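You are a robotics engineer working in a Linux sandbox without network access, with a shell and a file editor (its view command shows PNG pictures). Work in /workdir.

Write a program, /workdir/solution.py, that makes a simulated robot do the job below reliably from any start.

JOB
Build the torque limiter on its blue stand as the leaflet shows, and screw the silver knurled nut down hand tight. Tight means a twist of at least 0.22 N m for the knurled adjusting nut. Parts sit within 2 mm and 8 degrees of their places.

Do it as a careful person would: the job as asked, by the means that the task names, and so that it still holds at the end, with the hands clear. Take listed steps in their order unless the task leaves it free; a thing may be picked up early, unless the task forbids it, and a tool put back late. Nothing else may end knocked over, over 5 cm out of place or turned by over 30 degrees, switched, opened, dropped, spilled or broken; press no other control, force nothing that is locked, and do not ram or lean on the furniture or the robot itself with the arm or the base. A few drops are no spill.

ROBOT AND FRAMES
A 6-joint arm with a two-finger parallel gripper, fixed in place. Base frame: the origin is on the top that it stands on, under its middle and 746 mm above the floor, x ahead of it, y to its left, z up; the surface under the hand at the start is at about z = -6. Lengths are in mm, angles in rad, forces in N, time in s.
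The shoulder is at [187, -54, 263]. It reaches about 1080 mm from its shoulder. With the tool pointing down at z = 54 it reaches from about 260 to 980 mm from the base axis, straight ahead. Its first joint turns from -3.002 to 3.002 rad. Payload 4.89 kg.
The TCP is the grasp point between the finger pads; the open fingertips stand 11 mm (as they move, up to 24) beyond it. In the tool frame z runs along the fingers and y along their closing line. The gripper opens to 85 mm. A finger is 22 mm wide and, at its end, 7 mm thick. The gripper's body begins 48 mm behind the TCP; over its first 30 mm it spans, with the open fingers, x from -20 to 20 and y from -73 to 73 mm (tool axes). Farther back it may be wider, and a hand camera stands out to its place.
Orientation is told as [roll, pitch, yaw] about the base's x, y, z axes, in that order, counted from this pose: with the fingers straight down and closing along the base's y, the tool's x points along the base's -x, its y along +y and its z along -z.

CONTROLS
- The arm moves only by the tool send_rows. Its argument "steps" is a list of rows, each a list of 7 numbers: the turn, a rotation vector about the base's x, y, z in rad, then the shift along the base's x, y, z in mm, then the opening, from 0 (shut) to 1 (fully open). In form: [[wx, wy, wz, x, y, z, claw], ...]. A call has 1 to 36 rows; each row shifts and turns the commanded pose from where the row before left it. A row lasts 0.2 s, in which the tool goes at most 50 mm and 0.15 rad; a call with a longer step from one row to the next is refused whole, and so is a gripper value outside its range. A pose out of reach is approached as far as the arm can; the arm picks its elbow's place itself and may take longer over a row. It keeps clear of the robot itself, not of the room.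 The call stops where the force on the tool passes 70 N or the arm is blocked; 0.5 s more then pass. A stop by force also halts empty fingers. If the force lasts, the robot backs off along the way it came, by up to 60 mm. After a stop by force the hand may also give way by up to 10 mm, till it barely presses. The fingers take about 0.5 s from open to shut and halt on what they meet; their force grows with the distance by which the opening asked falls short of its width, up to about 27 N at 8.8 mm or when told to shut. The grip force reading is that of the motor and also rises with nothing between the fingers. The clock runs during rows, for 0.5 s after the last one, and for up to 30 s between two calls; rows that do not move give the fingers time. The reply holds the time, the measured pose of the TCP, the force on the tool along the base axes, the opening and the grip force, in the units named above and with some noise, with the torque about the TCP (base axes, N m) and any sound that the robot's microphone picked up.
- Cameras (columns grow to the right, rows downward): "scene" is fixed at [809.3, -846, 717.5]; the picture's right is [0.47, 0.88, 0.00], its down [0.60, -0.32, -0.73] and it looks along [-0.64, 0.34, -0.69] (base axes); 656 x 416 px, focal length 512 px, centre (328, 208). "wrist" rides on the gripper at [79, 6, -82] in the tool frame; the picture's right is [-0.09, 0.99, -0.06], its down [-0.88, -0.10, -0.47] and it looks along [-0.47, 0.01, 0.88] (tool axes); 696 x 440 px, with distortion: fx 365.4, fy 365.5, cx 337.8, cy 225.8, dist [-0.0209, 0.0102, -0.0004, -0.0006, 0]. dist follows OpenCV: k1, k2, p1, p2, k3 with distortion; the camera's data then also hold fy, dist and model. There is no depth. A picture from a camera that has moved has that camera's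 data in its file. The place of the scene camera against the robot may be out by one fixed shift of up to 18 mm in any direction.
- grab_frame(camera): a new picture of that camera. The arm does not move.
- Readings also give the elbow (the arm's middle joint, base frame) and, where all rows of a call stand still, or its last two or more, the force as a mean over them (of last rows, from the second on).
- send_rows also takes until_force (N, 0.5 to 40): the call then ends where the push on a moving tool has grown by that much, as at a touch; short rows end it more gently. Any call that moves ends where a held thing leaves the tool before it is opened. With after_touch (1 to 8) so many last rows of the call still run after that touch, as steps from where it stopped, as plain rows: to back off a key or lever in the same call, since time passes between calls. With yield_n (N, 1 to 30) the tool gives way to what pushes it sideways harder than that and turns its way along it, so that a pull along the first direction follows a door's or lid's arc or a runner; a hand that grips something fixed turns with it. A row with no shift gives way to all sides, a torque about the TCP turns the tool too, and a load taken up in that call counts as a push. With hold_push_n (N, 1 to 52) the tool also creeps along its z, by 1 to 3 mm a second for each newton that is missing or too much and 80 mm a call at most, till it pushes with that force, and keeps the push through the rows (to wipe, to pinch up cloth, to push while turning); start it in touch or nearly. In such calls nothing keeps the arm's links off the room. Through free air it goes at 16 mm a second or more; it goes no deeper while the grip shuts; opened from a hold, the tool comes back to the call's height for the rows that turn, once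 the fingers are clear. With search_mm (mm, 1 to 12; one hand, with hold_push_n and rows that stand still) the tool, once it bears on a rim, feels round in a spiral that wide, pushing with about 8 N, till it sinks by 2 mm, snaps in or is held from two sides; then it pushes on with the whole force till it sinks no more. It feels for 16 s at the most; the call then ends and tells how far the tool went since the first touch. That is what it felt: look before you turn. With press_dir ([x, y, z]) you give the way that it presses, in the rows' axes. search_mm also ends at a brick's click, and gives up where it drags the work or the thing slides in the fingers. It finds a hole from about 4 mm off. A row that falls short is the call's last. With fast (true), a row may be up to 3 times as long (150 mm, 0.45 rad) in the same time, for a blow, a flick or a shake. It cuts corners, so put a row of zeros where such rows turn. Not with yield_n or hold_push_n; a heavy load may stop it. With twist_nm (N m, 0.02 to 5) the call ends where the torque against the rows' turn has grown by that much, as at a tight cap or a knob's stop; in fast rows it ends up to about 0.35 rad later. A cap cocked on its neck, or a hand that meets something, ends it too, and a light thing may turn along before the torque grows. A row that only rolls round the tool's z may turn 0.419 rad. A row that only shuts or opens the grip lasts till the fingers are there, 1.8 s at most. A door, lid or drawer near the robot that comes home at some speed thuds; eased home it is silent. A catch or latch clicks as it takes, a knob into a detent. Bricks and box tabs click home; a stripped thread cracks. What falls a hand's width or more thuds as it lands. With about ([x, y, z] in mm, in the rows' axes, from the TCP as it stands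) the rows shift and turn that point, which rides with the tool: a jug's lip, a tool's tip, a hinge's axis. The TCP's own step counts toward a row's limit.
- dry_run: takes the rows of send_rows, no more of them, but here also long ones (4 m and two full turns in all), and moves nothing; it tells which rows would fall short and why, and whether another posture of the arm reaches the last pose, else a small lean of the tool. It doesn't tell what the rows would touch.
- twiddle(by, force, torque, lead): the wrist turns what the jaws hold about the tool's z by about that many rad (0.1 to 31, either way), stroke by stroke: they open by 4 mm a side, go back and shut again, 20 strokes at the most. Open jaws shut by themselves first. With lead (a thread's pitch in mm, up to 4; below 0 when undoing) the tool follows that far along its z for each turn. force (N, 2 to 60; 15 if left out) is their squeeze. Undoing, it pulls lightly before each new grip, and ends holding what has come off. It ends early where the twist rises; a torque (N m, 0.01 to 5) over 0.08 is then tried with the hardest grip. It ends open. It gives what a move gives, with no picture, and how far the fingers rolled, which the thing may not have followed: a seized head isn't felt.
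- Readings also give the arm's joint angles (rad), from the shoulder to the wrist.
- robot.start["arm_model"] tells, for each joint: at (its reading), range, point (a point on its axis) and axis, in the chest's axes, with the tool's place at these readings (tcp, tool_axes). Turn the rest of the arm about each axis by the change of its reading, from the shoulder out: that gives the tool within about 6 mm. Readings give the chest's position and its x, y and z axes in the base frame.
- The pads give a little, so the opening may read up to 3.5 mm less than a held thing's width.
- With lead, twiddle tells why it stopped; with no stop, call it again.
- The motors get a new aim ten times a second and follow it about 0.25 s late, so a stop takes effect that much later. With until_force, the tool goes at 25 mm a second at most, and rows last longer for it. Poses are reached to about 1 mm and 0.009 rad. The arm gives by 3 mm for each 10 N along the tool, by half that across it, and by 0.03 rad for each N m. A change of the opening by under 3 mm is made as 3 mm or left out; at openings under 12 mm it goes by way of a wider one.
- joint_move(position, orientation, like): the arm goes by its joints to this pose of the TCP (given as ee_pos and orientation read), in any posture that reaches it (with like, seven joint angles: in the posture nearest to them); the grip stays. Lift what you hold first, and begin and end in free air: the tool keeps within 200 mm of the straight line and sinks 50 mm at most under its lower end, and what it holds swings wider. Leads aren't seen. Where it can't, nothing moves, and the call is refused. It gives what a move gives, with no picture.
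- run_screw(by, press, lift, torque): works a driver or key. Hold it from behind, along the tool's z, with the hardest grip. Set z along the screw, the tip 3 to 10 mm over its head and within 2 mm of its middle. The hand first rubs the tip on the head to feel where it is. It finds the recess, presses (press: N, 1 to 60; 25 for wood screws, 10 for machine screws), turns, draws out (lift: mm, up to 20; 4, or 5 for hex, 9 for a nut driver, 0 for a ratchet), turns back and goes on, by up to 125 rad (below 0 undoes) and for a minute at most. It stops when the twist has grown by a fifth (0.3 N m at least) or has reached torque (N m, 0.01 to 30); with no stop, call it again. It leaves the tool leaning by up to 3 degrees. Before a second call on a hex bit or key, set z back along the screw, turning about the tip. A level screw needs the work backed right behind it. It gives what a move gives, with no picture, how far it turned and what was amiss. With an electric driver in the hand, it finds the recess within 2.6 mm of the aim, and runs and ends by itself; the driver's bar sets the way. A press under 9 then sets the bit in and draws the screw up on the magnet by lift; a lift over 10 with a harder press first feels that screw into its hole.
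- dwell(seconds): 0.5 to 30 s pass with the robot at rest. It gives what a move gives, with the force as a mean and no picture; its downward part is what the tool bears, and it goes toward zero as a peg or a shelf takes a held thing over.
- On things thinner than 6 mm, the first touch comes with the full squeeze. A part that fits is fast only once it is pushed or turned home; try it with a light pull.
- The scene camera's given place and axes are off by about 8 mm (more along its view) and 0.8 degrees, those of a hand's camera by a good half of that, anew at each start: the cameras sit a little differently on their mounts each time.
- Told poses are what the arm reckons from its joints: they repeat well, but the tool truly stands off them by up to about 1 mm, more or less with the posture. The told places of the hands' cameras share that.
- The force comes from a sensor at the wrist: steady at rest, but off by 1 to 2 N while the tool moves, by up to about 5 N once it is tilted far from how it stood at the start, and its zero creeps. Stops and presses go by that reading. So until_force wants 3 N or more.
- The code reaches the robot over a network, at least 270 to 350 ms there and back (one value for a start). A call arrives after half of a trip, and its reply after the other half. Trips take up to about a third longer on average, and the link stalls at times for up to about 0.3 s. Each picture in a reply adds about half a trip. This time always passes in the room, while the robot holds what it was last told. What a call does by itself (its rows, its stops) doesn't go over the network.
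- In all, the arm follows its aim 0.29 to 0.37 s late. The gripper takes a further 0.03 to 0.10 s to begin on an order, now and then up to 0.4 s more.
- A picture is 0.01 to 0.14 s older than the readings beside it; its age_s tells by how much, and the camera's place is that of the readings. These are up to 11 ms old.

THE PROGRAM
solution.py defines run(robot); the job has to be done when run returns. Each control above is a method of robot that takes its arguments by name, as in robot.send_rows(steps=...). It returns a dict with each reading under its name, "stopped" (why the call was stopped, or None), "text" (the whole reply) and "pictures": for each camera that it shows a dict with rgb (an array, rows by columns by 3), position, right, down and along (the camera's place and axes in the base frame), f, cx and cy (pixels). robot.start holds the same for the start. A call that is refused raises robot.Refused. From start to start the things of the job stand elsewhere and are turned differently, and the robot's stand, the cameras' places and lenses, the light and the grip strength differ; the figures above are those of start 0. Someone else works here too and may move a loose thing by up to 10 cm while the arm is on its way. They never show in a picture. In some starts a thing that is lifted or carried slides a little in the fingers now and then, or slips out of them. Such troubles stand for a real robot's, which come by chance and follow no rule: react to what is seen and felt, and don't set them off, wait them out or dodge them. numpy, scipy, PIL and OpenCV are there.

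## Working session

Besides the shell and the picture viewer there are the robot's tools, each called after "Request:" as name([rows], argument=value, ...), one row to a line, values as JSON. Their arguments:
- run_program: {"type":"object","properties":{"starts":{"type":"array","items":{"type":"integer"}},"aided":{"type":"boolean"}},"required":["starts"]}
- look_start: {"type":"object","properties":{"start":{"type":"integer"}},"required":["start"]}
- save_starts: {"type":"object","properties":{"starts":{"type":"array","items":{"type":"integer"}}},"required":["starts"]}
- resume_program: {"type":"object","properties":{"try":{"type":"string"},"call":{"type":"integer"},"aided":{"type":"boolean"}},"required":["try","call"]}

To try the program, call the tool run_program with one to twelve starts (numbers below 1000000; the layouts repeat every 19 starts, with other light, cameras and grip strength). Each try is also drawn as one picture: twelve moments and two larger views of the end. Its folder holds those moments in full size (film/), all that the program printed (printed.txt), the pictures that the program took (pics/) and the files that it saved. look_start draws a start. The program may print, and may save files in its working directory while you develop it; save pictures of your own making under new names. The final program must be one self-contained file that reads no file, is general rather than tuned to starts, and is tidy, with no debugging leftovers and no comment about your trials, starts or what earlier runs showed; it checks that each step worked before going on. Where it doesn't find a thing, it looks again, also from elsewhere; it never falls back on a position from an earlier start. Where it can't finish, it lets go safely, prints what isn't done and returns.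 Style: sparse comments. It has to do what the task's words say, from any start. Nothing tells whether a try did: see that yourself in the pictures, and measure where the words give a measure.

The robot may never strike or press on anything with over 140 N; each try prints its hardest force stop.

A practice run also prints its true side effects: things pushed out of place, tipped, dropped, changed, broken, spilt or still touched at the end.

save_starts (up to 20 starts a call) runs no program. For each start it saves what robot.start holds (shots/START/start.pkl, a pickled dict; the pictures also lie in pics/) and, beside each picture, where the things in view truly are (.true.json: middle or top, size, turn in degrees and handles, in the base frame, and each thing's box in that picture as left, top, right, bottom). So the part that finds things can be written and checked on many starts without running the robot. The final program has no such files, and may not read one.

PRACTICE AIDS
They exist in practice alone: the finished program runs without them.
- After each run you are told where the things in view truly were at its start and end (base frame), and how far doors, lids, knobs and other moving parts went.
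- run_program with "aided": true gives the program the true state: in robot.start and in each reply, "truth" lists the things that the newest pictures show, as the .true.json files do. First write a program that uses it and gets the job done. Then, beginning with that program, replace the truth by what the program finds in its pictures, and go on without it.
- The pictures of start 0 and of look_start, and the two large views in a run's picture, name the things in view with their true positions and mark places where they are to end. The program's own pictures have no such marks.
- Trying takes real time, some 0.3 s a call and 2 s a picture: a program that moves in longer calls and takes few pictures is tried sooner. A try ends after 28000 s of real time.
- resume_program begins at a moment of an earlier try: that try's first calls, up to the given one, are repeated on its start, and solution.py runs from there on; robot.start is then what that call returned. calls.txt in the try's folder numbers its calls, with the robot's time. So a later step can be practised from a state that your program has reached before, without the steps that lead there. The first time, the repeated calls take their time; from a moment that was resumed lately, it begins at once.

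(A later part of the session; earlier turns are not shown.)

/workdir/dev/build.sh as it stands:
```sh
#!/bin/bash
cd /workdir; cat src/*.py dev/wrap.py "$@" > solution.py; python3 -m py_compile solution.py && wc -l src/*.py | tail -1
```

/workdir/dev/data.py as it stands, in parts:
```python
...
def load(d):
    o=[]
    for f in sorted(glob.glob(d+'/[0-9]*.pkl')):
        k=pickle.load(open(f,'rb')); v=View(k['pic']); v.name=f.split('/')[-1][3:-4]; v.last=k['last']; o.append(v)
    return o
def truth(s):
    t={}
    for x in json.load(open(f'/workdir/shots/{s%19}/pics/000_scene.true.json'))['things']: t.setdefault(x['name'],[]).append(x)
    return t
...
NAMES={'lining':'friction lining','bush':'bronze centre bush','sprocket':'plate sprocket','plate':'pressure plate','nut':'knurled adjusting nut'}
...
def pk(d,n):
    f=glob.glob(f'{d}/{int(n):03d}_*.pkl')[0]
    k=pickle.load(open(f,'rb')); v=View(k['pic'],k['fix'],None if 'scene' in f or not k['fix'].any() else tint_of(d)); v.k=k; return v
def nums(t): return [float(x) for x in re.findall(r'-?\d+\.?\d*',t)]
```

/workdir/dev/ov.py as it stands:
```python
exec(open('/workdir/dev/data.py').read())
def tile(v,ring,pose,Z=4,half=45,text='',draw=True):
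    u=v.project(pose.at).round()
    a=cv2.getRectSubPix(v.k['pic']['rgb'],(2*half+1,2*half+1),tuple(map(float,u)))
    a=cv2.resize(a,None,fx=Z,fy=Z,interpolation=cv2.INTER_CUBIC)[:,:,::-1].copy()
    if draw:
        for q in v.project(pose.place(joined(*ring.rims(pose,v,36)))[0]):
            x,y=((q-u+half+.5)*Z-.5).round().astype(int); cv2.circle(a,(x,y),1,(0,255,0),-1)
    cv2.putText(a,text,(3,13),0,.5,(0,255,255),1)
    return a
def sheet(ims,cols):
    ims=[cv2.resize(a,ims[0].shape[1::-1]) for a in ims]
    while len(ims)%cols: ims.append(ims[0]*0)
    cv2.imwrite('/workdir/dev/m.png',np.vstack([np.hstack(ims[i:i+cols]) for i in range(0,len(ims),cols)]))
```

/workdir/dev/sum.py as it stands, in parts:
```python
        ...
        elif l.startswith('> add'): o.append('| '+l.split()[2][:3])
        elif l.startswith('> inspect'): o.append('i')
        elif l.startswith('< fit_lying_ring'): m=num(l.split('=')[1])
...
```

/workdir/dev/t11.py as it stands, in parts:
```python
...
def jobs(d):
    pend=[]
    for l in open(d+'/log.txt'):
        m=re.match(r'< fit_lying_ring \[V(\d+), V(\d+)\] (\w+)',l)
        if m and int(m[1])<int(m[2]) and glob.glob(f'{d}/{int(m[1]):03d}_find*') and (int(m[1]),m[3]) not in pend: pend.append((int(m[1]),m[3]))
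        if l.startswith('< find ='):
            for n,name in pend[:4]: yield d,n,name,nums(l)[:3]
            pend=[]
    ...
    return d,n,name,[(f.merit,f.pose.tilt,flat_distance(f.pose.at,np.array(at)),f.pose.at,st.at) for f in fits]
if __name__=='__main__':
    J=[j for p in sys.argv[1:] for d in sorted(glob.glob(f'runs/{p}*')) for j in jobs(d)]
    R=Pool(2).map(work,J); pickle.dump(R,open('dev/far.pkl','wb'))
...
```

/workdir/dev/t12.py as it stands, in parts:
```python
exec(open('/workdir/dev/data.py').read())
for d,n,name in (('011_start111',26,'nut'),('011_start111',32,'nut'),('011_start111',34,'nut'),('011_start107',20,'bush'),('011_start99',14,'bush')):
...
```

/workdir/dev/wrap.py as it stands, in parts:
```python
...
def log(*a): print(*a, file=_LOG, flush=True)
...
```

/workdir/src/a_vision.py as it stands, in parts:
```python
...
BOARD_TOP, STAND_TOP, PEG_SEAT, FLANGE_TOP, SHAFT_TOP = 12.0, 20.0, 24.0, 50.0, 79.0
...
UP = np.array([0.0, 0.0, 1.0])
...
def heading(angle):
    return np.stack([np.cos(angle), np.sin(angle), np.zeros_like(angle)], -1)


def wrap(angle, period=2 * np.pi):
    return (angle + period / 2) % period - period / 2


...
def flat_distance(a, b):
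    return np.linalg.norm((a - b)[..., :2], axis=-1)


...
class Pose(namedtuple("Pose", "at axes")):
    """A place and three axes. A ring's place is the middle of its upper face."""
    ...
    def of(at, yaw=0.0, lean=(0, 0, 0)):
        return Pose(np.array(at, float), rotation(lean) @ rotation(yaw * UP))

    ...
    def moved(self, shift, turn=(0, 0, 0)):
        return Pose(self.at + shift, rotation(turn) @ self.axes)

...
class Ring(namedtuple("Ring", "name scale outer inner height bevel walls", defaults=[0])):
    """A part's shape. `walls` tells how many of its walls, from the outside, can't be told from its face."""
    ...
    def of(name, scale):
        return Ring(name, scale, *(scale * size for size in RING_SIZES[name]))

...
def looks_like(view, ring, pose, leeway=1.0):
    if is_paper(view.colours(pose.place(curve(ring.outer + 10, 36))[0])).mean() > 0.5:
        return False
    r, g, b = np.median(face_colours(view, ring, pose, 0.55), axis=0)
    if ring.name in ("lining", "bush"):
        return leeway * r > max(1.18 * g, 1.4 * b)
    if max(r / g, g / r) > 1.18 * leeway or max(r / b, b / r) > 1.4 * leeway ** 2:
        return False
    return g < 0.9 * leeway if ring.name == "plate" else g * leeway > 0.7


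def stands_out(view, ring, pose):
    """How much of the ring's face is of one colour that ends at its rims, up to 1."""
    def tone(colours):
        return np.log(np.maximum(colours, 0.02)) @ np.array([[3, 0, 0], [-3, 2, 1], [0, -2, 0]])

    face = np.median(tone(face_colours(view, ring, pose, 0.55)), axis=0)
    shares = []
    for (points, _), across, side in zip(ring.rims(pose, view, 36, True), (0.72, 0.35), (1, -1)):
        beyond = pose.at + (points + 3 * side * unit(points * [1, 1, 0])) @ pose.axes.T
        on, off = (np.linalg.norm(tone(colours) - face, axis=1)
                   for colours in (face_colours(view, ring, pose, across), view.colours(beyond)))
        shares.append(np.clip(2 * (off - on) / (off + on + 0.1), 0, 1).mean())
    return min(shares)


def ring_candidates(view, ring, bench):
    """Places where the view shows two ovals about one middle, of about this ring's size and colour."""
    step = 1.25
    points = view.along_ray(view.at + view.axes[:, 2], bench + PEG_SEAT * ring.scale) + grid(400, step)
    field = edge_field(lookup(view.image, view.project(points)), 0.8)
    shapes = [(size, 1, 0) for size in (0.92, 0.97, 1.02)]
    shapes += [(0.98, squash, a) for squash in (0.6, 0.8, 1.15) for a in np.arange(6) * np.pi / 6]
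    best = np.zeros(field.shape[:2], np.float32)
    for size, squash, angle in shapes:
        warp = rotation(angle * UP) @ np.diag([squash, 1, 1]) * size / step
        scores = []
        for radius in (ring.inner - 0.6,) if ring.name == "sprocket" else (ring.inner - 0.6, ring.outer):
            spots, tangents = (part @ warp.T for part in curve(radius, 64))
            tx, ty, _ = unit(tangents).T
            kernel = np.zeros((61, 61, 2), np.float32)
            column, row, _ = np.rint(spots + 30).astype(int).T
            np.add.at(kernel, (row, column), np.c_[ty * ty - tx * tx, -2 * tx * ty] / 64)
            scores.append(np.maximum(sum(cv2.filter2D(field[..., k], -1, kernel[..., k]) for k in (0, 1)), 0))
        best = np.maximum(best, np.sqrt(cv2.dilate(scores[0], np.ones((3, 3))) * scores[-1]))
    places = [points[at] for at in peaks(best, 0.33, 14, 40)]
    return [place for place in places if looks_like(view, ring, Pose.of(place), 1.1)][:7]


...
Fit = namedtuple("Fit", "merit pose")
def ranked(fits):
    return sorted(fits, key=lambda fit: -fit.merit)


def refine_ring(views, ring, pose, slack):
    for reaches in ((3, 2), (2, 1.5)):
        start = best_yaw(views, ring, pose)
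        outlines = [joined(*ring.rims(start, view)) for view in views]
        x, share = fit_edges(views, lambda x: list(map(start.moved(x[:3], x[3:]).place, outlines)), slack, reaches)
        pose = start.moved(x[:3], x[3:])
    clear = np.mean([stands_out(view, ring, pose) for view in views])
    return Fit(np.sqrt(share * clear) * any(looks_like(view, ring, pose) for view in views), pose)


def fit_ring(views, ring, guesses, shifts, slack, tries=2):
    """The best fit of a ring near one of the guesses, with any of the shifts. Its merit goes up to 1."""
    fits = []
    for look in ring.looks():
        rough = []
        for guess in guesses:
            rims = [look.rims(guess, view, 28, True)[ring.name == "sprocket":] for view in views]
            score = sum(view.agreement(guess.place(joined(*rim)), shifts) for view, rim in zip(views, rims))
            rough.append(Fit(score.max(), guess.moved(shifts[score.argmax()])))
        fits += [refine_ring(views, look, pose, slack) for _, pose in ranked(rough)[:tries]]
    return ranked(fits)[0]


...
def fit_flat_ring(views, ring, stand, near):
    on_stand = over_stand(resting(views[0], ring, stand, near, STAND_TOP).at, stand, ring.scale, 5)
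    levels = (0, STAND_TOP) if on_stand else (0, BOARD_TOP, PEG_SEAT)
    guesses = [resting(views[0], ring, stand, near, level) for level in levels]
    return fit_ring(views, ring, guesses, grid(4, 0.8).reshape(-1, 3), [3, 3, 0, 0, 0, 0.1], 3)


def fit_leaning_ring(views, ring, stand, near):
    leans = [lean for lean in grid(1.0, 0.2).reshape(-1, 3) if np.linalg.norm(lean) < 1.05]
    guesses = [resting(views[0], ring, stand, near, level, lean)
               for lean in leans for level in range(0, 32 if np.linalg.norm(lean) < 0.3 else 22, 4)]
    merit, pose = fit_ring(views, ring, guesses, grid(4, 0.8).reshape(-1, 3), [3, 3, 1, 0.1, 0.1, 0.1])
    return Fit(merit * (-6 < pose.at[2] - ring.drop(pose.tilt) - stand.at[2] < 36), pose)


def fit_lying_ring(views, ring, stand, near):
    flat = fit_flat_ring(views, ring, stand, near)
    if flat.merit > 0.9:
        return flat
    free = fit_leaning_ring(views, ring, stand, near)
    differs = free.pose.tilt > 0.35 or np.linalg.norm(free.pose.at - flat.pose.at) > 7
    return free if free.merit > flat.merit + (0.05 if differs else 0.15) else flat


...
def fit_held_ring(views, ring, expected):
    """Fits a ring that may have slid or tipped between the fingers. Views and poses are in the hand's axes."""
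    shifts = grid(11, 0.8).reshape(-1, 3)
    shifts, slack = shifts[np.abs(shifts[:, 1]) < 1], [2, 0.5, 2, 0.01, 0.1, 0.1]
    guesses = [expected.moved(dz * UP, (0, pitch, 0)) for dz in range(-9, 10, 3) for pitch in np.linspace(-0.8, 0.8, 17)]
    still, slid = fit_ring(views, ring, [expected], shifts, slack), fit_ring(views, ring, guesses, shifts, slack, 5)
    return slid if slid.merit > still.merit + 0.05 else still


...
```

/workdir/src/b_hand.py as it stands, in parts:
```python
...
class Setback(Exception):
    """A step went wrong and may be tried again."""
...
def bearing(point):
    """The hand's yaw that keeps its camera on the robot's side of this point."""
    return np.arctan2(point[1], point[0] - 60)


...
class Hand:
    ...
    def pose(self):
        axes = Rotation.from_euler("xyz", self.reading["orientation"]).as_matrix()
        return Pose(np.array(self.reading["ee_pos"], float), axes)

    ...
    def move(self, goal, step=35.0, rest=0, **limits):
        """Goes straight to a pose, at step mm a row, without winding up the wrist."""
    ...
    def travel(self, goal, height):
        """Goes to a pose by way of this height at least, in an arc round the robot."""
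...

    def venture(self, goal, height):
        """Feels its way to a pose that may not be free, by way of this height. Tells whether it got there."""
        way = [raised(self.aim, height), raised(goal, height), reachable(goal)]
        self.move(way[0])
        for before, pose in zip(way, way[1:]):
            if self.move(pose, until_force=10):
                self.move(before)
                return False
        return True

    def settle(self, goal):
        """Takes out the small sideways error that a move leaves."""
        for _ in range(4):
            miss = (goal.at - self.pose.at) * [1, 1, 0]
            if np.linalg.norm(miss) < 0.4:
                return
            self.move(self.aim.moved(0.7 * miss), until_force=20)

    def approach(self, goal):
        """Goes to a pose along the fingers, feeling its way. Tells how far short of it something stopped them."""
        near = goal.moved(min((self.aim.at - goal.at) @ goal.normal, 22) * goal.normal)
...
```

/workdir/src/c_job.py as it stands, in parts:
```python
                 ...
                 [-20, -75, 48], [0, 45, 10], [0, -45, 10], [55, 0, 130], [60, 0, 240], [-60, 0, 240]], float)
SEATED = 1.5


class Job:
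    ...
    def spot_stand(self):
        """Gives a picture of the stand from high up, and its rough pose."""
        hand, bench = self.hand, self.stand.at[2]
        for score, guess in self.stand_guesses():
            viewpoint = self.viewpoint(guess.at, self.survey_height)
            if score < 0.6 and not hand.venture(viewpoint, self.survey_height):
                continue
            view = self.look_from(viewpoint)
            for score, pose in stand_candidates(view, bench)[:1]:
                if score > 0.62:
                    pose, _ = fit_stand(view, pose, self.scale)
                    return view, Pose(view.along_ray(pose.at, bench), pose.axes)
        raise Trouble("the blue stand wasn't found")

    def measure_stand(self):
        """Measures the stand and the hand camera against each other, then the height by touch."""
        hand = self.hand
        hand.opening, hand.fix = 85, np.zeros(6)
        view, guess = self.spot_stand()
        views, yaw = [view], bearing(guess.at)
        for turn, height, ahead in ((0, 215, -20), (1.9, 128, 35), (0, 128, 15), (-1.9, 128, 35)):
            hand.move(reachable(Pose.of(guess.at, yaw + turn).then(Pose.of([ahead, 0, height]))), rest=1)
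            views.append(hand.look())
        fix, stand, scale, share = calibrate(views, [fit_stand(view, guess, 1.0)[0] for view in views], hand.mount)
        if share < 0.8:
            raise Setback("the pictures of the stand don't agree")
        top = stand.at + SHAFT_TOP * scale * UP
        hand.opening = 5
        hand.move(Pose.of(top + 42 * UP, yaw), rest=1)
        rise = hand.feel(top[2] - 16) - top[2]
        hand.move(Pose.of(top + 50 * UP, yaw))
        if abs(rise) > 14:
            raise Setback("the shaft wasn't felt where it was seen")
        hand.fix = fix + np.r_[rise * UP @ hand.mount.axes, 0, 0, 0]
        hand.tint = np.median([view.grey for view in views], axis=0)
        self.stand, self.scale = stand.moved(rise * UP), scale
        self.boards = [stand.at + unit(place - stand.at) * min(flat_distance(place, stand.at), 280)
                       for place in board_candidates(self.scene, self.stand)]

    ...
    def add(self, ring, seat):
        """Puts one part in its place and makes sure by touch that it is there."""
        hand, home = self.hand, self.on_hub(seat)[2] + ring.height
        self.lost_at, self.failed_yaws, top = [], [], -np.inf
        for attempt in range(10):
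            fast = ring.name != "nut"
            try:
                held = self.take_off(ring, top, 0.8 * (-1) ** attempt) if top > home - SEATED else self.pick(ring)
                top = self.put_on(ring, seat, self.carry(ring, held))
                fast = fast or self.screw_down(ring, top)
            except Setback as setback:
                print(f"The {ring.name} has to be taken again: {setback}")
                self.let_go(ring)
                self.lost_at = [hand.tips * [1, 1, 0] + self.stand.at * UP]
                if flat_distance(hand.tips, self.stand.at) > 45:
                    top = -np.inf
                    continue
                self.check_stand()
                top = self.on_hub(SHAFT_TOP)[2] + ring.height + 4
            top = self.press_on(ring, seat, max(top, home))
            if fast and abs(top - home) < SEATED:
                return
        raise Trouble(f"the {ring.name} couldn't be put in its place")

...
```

View /workdir/dev/m.png

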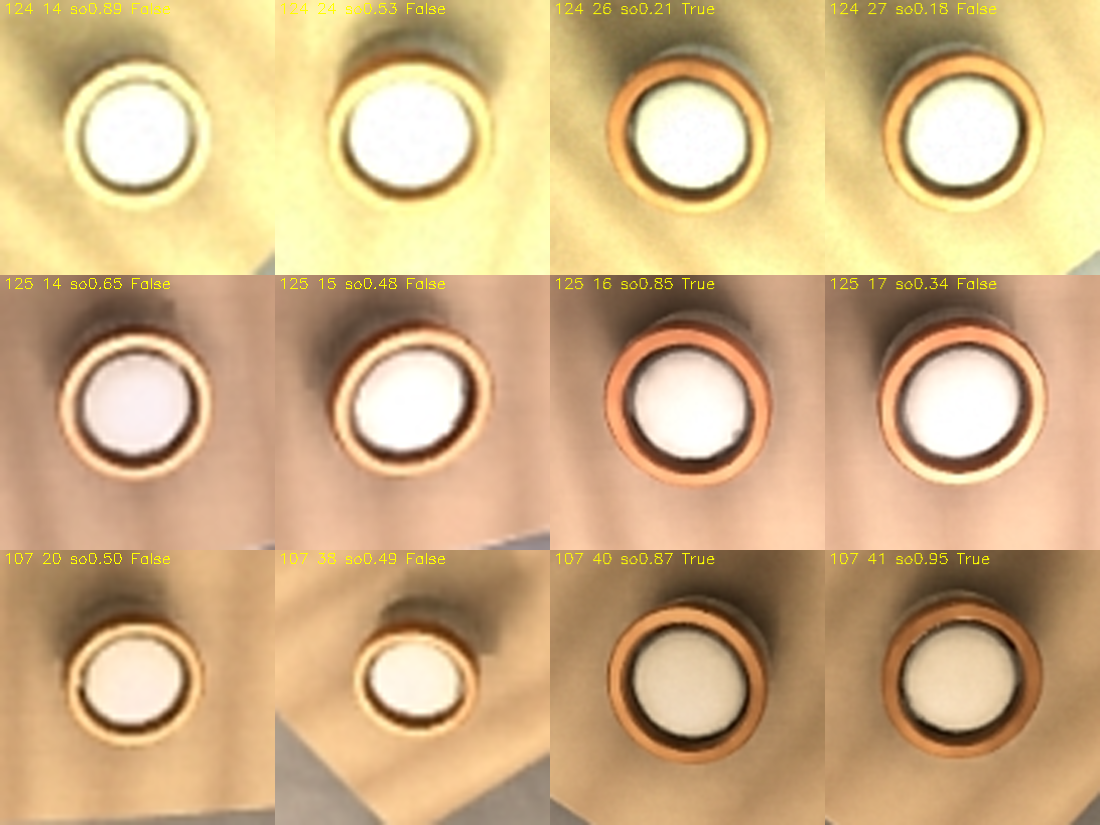

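```bash
cd /workdir && python3 - <<'E'
p='src/a_vision.py'; s=open(p).read()
s=s.replace('''    if ring.name in ("lining", "bush"):
        return leeway * r > max(1.18 * g, 1.4 * b)
''','''    if ring.name == "lining":
        return leeway * r > max(1.15 * g, 1.3 * b)
    if ring.name == "bush":
        return leeway * r > max(g, 1.2 * b)
''')
open(p,'w').write(s)
E
cat > dev/t13.py <<'E'
exec(open('/workdir/dev/ov.py').read())
T=[]
for d,ns,at in (('012_start124',(14,24,26),[701,14,25.4]),('012_start125',(14,16),[808.1,-130.6,25.2]),('011_start107',(20,38),[767.2,-21.3,22]),('011_start99',(14,),[763,-269,19])):
    for n in ns:
        vs=[pk('runs/'+d,n+i) for i in (0,1)]; v=vs[0]; r=Ring.of('bush',v.k['scale']); far=v.at[2]>250; st=Pose(*v.k['stand'])
        m,p=fit_flat_ring(vs,r,st,np.array(at,float)); so=[stands_out(v,r,p) for v in vs]; m2,p2=fit_leaning_ring(vs,r,st,np.array(at,float))
        print(d,n,'%.2f'%m,p.at,np.array(so),'lean %.2f'%m2,p2.at, 'cand',[np.round(flat_distance(c,p.at)).tolist() for c in ring_candidates(v,r,st.at[2])])
        T+=[tile(v,r,p,Z=4 if far else 2.4,half=27 if far else 45,text=f'{d[-3:]} {n} m{m:.2f}') for v in vs[:1]]
sheet(T,4)
E
python3 dev/t13.py
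```

```text
012_start124 14 0.78 [700.97  14.09  25.43] [0.87 0.56] lean 0.67 [702.68  13.52  22.51] cand [1.0, 85.0, 164.0, 416.0, 296.0, 131.0, 181.0]
012_start124 24 0.74 [701.23  14.52  25.43] [0.6  0.71] lean 0.71 [702.11  16.85  20.86] cand [2.0, 85.0, 165.0, 185.0, 264.0, 133.0, 15.0]
012_start124 26 0.53 [704.13  13.67  14.23] [0.52 0.43] lean 0.73 [702.87  14.03  20.12] cand [3.0, 88.0, 123.0, 159.0, 285.0, 25.0, 170.0]
012_start125 14 0.72 [ 808.04 -130.31   25.24] [0.66 0.54] lean 0.75 [ 806.44 -130.02   24.1 ] cand [1.0, 88.0, 175.0, 203.0, 533.0, 356.0, 421.0]
012_start125 16 0.71 [ 808.09 -130.62   25.24] [0.84 0.33] lean 0.73 [ 810.5  -131.     16.62] cand [1.0, 172.0, 26.0, 296.0, 86.0, 250.0, 80.0]
011_start107 20 0.71 [767.24 -21.1   22.02] [0.53 0.56] lean 0.62 [768.79 -19.63  16.25] cand [2.0, 171.0, 195.0, 339.0, 263.0, 17.0, 54.0]
011_start107 38 0.64 [764.72 -21.51  22.02] [0.31 0.71] lean 0.71 [764.65 -22.23  24.22] cand [5.0, 192.0, 173.0, 17.0, 99.0, 263.0, 350.0]
011_start99 14 0.84 [ 761.09 -269.36   31.3 ] [0.77 0.78] lean 0.71 [ 760.34 -269.23   22.67] cand [226.0, 1.0, 187.0, 95.0, 230.0, 202.0, 206.0]
```

View /workdir/dev/m.png

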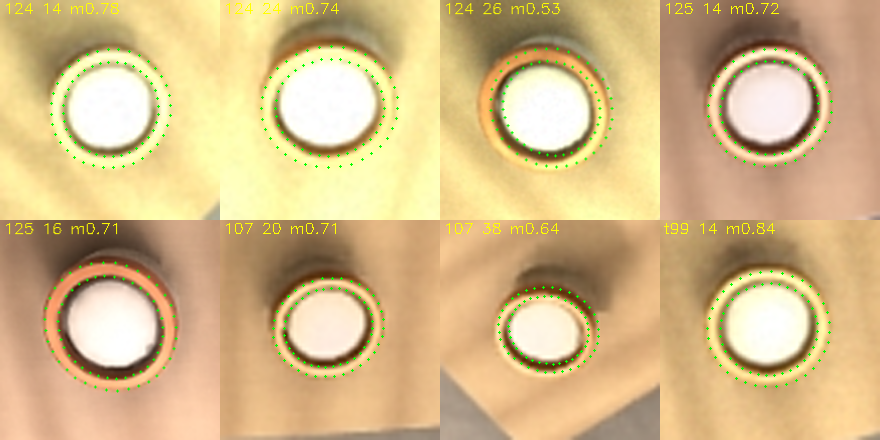

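```bash
cd /workdir && cat > dev/t14.py <<'E'
# all refined fits in near views of the bush, with their components
exec(open('/workdir/dev/data.py').read())
from multiprocessing import Pool
cv2.setNumThreads(1)
REC=[]
_fe=fit_edges
def fit_edges(*a,**k):
    r=_fe(*a,**k); fit_edges.share=r[1]; return r
_rr=refine_ring
import inspect
src=open('/workdir/src/a_vision.py').read(); a=src.index('def stands_out'); b=src.index('def ring_candidates')
exec(src[a:b].replace('def stands_out','def so2').replace('return min(shares)','return shares'))
def refine_ring(views,ring,pose,slack):
    f=_rr(views,ring,pose,slack); REC.append((f.merit,fit_edges.share,np.array([so2(v,ring,f.pose) for v in views]),f.pose.at,f.pose.tilt)); return f
def jobs(d):
    for l in open(d+'/log.txt'):
        if l.startswith('> inspect'): g=nums(l)[:3]
        m=re.match(r'< fit_lying_ring \[V(\d+), V(\d+)\] (\w+)',l)
        if m and glob.glob(f'{d}/{int(m[1]):03d}_insp*') and m[3]==sys.argv[1]: yield d,int(m[1]),m[3],g
def work(j):
    d,n,name,g=j; vs=[pk(d,n),pk(d,n+1)]; st=Pose(*vs[0].k['stand']); r=Ring.of(name,vs[0].k['scale']); REC.clear()
    fit_flat_ring(vs,r,st,np.array(g)); fit_leaning_ring(vs,r,st,np.array(g))
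    return d,n,name,g,list(REC),st.at[2]+PEG_SEAT*r.scale+r.height
if __name__=='__main__':
    J=[j for p in sys.argv[2:] for d in sorted(glob.glob(f'runs/{p}*')) for j in jobs(d)]
    R=Pool(2).map(work,J); pickle.dump(R,open('dev/near.pkl','wb'))
    for d,n,name,g,rec,z in R:
        t=min((np.array(x['middle']) for x in truth(int(d.split('start')[1]))[NAMES[name]]),key=lambda t:flat_distance(t,np.array(g)))
        ok=[r for r in rec if r[4]<.01 and abs(r[3][2]-z)<1 and flat_distance(r[3],t)<3]; bad=[r for r in rec if np.linalg.norm(r[3]-[t[0],t[1],z])>4]
        f=lambda L:'-' if not L else '%.2f sh%.2f %s'%(lambda r:(r[0],r[1],r[2].mean(0)))(max(L,key=lambda r:r[0]))
        print(d[-3:],n,'true',f(ok),'| flat',f([r for r in bad if r[4]<.01]),'| lean',f([r for r in bad if r[4]>=.01]))
E
time OMP_NUM_THREADS=1 OPENBLAS_NUM_THREADS=1 python3 dev/t14.py bush 011 012 2>&1 | tail -40
```

```text
Traceback (most recent call last):
  File "/workdir/dev/t14.py", line 28, in <module>
    t=min((np.array(x['middle']) for x in truth(int(d.split('start')[1]))[NAMES[name]]),key=lambda t:flat_distance(t,np.array(g)))
  File "/workdir/dev/t14.py", line 28, in <genexpr>
    t=min((np.array(x['middle']) for x in truth(int(d.split('start')[1]))[NAMES[name]]),key=lambda t:flat_distance(t,np.array(g)))
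                    ~^^^^^^^^^^
KeyError: 'middle'
real	0m35.300s
user	1m2.819s
sys	0m0.784s
```

```bash
cd /workdir && python3 -c "
import json;print(json.load(open('shots/0/pics/000_scene.true.json'))['things'][1])"; sed -i "s/x\['middle'\]/x.get('middle_mm') or next(v for k,v in x.items() if isinstance(v,list) and len(v)==3)/" dev/t14.py;  OMP_NUM_THREADS=1 OPENBLAS_NUM_THREADS=1 python3 dev/t14.py bush 011 012 2>&1 | tail -40
```

```text
{'name': 'friction lining', 'centre': [406.0, -602.0, 20.0], 'size': [44.0, 44.0, 4.0], 'yaw': -40.0, 'tilt': 0, 'foot_top_z': [18.0, 22.0], 'box': [331, 304, 360, 329]}
100 16 true 0.95 sh0.94 [0.97 1.  ] | flat 0.66 sh0.59 [0.74 0.92] | lean -
107 22 true - | flat 0.27 sh0.26 [0.41 0.28] | lean 0.34 sh0.36 [0.34 0.5 ]
107 26 true - | flat 0.28 sh0.42 [0.19 1.  ] | lean 0.29 sh0.49 [0.17 0.58]
107 28 true - | flat 0.35 sh0.32 [0.41 0.41] | lean 0.34 sh0.33 [0.36 0.41]
107 30 true - | flat 0.32 sh0.48 [0.21 0.99] | lean 0.32 sh0.50 [0.2  0.57]
107 32 true - | flat 0.36 sh0.32 [0.4  0.41] | lean 0.34 sh0.35 [0.33 0.4 ]
107 36 true - | flat 0.19 sh0.32 [0.13 0.13] | lean 0.29 sh0.43 [0.31 0.2 ]
107 40 true 0.89 sh0.87 [0.91 1.  ] | flat 0.67 sh0.66 [0.67 0.79] | lean 0.78 sh0.74 [0.84 0.85]
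108 16 true 0.90 sh0.84 [0.97 1.  ] | flat 0.63 sh0.58 [0.7  0.81] | lean -
110 16 true 0.88 sh0.83 [0.94 1.  ] | flat 0.62 sh0.59 [0.66 0.77] | lean 0.75 sh0.65 [0.94 0.86]
111 16 true 0.95 sh0.97 [0.93 0.99] | flat 0.67 sh0.60 [0.75 0.88] | lean 0.79 sh0.71 [0.89 0.92]
t96 16 true 0.95 sh0.93 [0.97 1.  ] | flat 0.65 sh0.57 [0.74 0.84] | lean -
t97 16 true 0.93 sh0.88 [0.99 0.99] | flat 0.60 sh0.53 [0.66 0.85] | lean 0.74 sh0.64 [0.93 0.92]
t99 16 true 0.89 sh0.91 [0.88 0.94] | flat 0.72 sh0.72 [0.71 0.82] | lean 0.73 sh0.73 [0.72 0.88]
114 16 true 0.86 sh0.79 [0.93 1.  ] | flat 0.67 sh0.64 [0.72 0.81] | lean -
117 16 true 0.97 sh0.93 [1. 1.] | flat 0.70 sh0.65 [0.77 0.9 ] | lean 0.76 sh0.71 [0.82 0.88]
120 16 true 0.96 sh0.94 [0.99 0.99] | flat 0.60 sh0.54 [0.67 0.86] | lean -
121 16 true 0.86 sh0.81 [0.9  0.99] | flat 0.78 sh0.73 [0.83 0.88] | lean 0.80 sh0.79 [0.83 0.85]
122 16 true 0.97 sh0.97 [0.99 0.98] | flat 0.64 sh0.59 [0.7  0.88] | lean 0.75 sh0.69 [0.82 0.92]
122 21 true - | flat 0.99 sh0.98 [1. 1.] | lean 0.99 sh0.98 [1. 1.]
123 22 true 0.94 sh0.91 [0.99 0.99] | flat 0.72 sh0.69 [0.75 0.93] | lean 0.77 sh0.72 [0.83 0.93]
124 18 true - | flat 0.30 sh0.45 [0.19 1.  ] | lean 0.37 sh0.57 [0.24 0.87]
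124 22 true - | flat 0.38 sh0.41 [0.38 0.36] | lean 0.28 sh0.44 [0.17 0.29]
124 26 true 0.53 sh0.87 [0.32 0.73] | flat 0.52 sh0.58 [0.46 0.79] | lean 0.73 sh0.72 [0.74 0.86]
125 16 true 0.71 sh0.85 [0.58 0.66] | flat 0.55 sh0.62 [0.48 0.69] | lean 0.70 sh0.70 [0.7  0.72]
128 16 true 0.95 sh0.94 [0.97 1.  ] | flat 0.69 sh0.65 [0.72 0.91] | lean 0.79 sh0.73 [0.85 0.99]
130 16 true 0.93 sh0.92 [0.95 1.  ] | flat 0.61 sh0.55 [0.66 0.86] | lean -
131 16 true 0.92 sh0.91 [0.92 0.98] | flat 0.67 sh0.69 [0.64 0.83] | lean 0.80 sh0.79 [0.81 0.91]
131 20 true - | flat 0.98 sh0.98 [0.99 0.97] | lean 0.98 sh0.98 [0.99 0.97]
```

```bash
cd /workdir && for s in 128 130; do grep -B3 '< inspect = ' runs/012_start$s/log.txt | grep 'nut = ' | grep -v lying | cut -c1-120; done; echo; cat runs/012_*/log.txt | grep -B3 '< inspect = ' | grep -B1 fit_leaning | grep -v '^--' | awk '{printf "%s %s%s", $5,$7,(NR%2?" ":" | ")}' | sed 's/\[//g' | fold -w 200; grep -A32 'inspect  nut' runs/012_start130/log.txt | grep -A22 'plan_grasp =' | head -16 | cut -c1-175
```

```text
< fit_flat_ring [V40, V41] nut = [0.76, P([549.6  53.7   7.4] y16.0 l[0. 0.])]
< fit_leaning_ring [V40, V41] nut = [1.00, P([548.6  53.6  12.2] y-6.6 l[  0.1 -14.9])]
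< fit_flat_ring [V46, V47] nut = [0.97, P([868.7 181.2  28.4] y-4.0 l[0. 0.])]
< fit_flat_ring [V40, V41] nut = [0.59, P([ 467.6 -389.5   14.3] y-3.9 l[0. 0.])]
< fit_leaning_ring [V40, V41] nut = [1.00, P([ 465.6 -388.9   21.4] y-4.2 l[ 15.5 -19.7])]
< fit_flat_ring [V44, V45] nut = [0.56, P([ 471.3 -388.9   14.3] y-3.7 l[0. 0.])]
< fit_leaning_ring [V44, V45] nut = [1.00, P([ 468.7 -388.1   21.7] y-9.1 l[ 17.9 -22.8])]
< fit_flat_ring [V50, V51] nut = [0.99, P([ 786.1 -364.9   35.5] y-3.7 l[0. 0.])]

bush 0.86, bush 0.86, | plate 0.89, plate 0.91, | sprocket 0.73, sprocket 0.74, | lining 0.90, lining 0.90, | sprocket 0.87, sprocket 0.86, | lining 0.89, lining 0.95, | bush 0.86, bush 0.86, | sprock
et 0.83, sprocket 0.87, | lining 0.89, lining 0.90, | plate 0.88, plate 0.90, | sprocket 0.83, sprocket 0.84, | bush 0.53, bush 0.73, | sprocket 0.82, sprocket 0.85, | plate 0.84, plate 0.89, | bush 0
.71, bush 0.70, | sprocket 0.89, sprocket 0.89, | plate 0.90, plate 0.91, | sprocket 0.88, sprocket 0.89, | plate 0.90, plate 0.88, | nut 0.76, nut 1.00, | sprocket 0.86, sprocket 0.86, | nut 0.59, nu
t 1.00, | nut 0.56, nut 1.00, | sprocket 0.86, sprocket 0.85, | lining 0.87, lining 0.92, | lining 0.89, lining 0.89, | lining 0.88, lining 0.89, | lining 0.90, lining 0.91, | lining 0.90, lining 0.89
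, | lining 0.88, lining 0.90, | < plan_grasp = P([ 465.3 -389.1   31.6] y36.2 l[ 7.8 -9.9])
     . 204 send [-12.   22.4  -0. ] t 447.7 [451.7, -399.8, 138.7] [0.005, -0.222, 0.625] F [-0.4, -1.0, 0.7] [0.12, -0.04, 0.0] o 54.3  
     . 205 send [ -0.  -0. -29.] t 449.1 [451.8, -399.8, 109.7] [0.007, -0.222, 0.632] F [-0.7, -0.2, 1.2] [-0.02, -0.07, -0.01] o 54.3  
> close_on  nut P([ 465.3 -389.1   31.6] y36.2 l[ 7.8 -9.9]) #205
     . 206 send [  9.9   7.8 -56.6] u8 t 452.6 [461.3, -392.3, 53.3] [0.007, -0.222, 0.632] F [-0.1, -1.1, 1.2] [0.11, 0.02, 0.03] o 54.3  
     . 207 send [  3.8   3.  -21.7] u5 t 456.0 [465.2, -390.4, 32.0] [0.007, -0.222, 0.632] F [-1.2, -0.9, 0.8] [0.09, -0.15, 0.0] o 54.3  
     . 208 send [0. 0. 0.] t 457.8 [465.1, -390.4, 31.9] [0.007, -0.222, 0.632] F [-1.6, -1.3, 0.8] [0.13, -0.18, 0.01] o 43.9  
     . 209 send [ 0.  0. 14.] t 460.1 [464.9, -390.3, 47.5] [0.007, -0.223, 0.632] F [-1.7, -0.6, 2.8] [0.14, -0.15, -0.01] o 30.4 row 5: the held thing left the tool; t 
! pick Setback('stopped in row 5: the held thing left the tool; the commanded pose is now the measured one')
> let_go  nut #209
     . 210 send [0. 0. 0.] t 462.0 [464.8, -390.3, 47.5] [0.007, -0.223, 0.632] F [-1.0, -0.8, 0.6] [0.09, -0.14, -0.02] o 54.3  
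> pick  nut #210
> find  nut #210
     . 211 send [  0.    0.  224.8] t 464.4 [464.5, -390.5, 272.1] [0.005, -0.221, 0.632] F [-0.7, -0.6, 1.2] [0.04, -0.07, -0.02] o 85.3  
     . 212 send [17.4 57.1  0.1] t 468.1 [482.9, -332.7, 272.0] [0.0, 0.005, -0.757] F [0.2, -0.9, 0.4] [0.11, 0.01, 0.0] o 85.3  
     . 214 send [-62.2 -65.4   0.1] t 470.5 [420.6, -398.4, 271.8] [-0.003, -0.002, -0.757] F [0.1, -0.8, 1.0] [0.11, 0.01, 0.0] o 85.3  
```

```bash
cd /workdir && python3 - <<'E'
def sub(p,*pairs):
    s=open(p).read()
    for a,b in zip(pairs[::2],pairs[1::2]):
        assert s.count(a)==1,(p,a,s.count(a)); s=s.replace(a,b)
    open(p,'w').write(s)
open('dev/sub.py','w').write('''def sub(p,*pairs):
    s=open(p).read()
    for a,b in zip(pairs[::2],pairs[1::2]):
        assert s.count(a)==1,(p,a,s.count(a)); s=s.replace(a,b)
    open(p,'w').write(s)
V,H,J='src/a_vision.py','src/b_hand.py','src/c_job.py'
''')
V,H,J='src/a_vision.py','src/b_hand.py','src/c_job.py'
sub(V,'''    return Fit(np.sqrt(share * clear) * any(looks_like(view, ring, pose) for view in views), pose)
''','''    weight = 0.2 if ring.name == "bush" else 0.5  # a narrow, glinting face tells little
    return Fit(share ** (1 - weight) * clear ** weight, pose)
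''',
'''def fit_ring(views, ring, guesses, shifts, slack, tries=2):''','''def fit_ring(views, ring, guesses, shifts, slack, tries=2, known=False):''',
'''    return ranked(fits)[0]
''','''    return ranked(Fit(merit * (known or any(looks_like(view, ring, pose) for view in views)), pose)
                  for merit, pose in fits)[0]
''',
'''    if flat.merit > 0.9:
        return flat
    free = fit_leaning_ring(views, ring, stand, near)
    differs = free.pose.tilt > 0.35 or np.linalg.norm(free.pose.at - flat.pose.at) > 7
    return free if free.merit > flat.merit + (0.05 if differs else 0.15) else flat
''','''    leaning = fit_leaning_ring(views, ring, stand, near) if flat.merit < 0.88 else flat
    return leaning if leaning.merit > flat.merit + 0.12 else flat
''',
'''    still, slid = fit_ring(views, ring, [expected], shifts, slack), fit_ring(views, ring, guesses, shifts, slack, 5)
''','''    still, slid = (fit_ring(views, ring, poses, shifts, slack, 5, known=True) for poses in ([expected], guesses))
''')
sub(H,'''            self.move(self.aim.moved(0.7 * miss), until_force=20)
''','''            self.move(self.aim.moved(0.7 * miss), until_force=20)
        if flat_distance(goal.at, self.pose.at) > 3:
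            raise Setback("the hand didn't get to its place")
''',
'''    def venture(self''','''    def unfold(self, toward):
        """Takes the posture with the longest reach, if need be, high up on the way to a free place."""
        joints, yaw = self.reading["joint angles"], float(bearing(toward))
        if joints[5] < 0 or abs(wrap(joints[0] - bearing(self.pose.at))) > 1:
            place = 470 * heading(yaw) + [60, 0, 420]
            self.travel(Pose.of(place, self.aim.yaw), place[2])
            self.reading = self.robot.joint_move(position=place.tolist(), orientation=[0.0, 0.0, yaw],
                                                 like=[yaw - 0.27, 0.0, 0.0, 1.65, 1.65, 1.57, -0.27])
            self.aim = self.pose

    def venture(self''')
sub(J,'''            viewpoint = self.viewpoint(guess.at, self.survey_height)
''','''            hand.unfold(guess.at)
            viewpoint = self.viewpoint(guess.at, self.survey_height)
''',
'''        hand.move(Pose.of(top + 42 * UP, yaw), rest=1)
''','''        hand.move(Pose.of(top + 42 * UP, yaw), rest=1)
        hand.settle(stand)
''',
'SEATED = 1.5\n','# How far below and above its place a part may feel, in mm.\nTOO_LOW, TOO_HIGH = 2.3, 1.3\n',
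'if top > home - SEATED else','if top > home - TOO_LOW else',
'fast = ring.name != "nut"','secure = ring.name != "nut"',
'fast = fast or','secure = secure or',
'if fast and abs(top - home) < SEATED:','if secure and -TOO_LOW < top - home < TOO_HIGH:',
'by=9,','by=10,')
E
dev/build.sh; python3 -c "print([133+l for l in (18,10,11,1,2,4,5,12,13,15,16)], 133%19)"
```

```text
 1093 total
[151, 143, 144, 134, 135, 137, 138, 145, 146, 148, 149] 0
```

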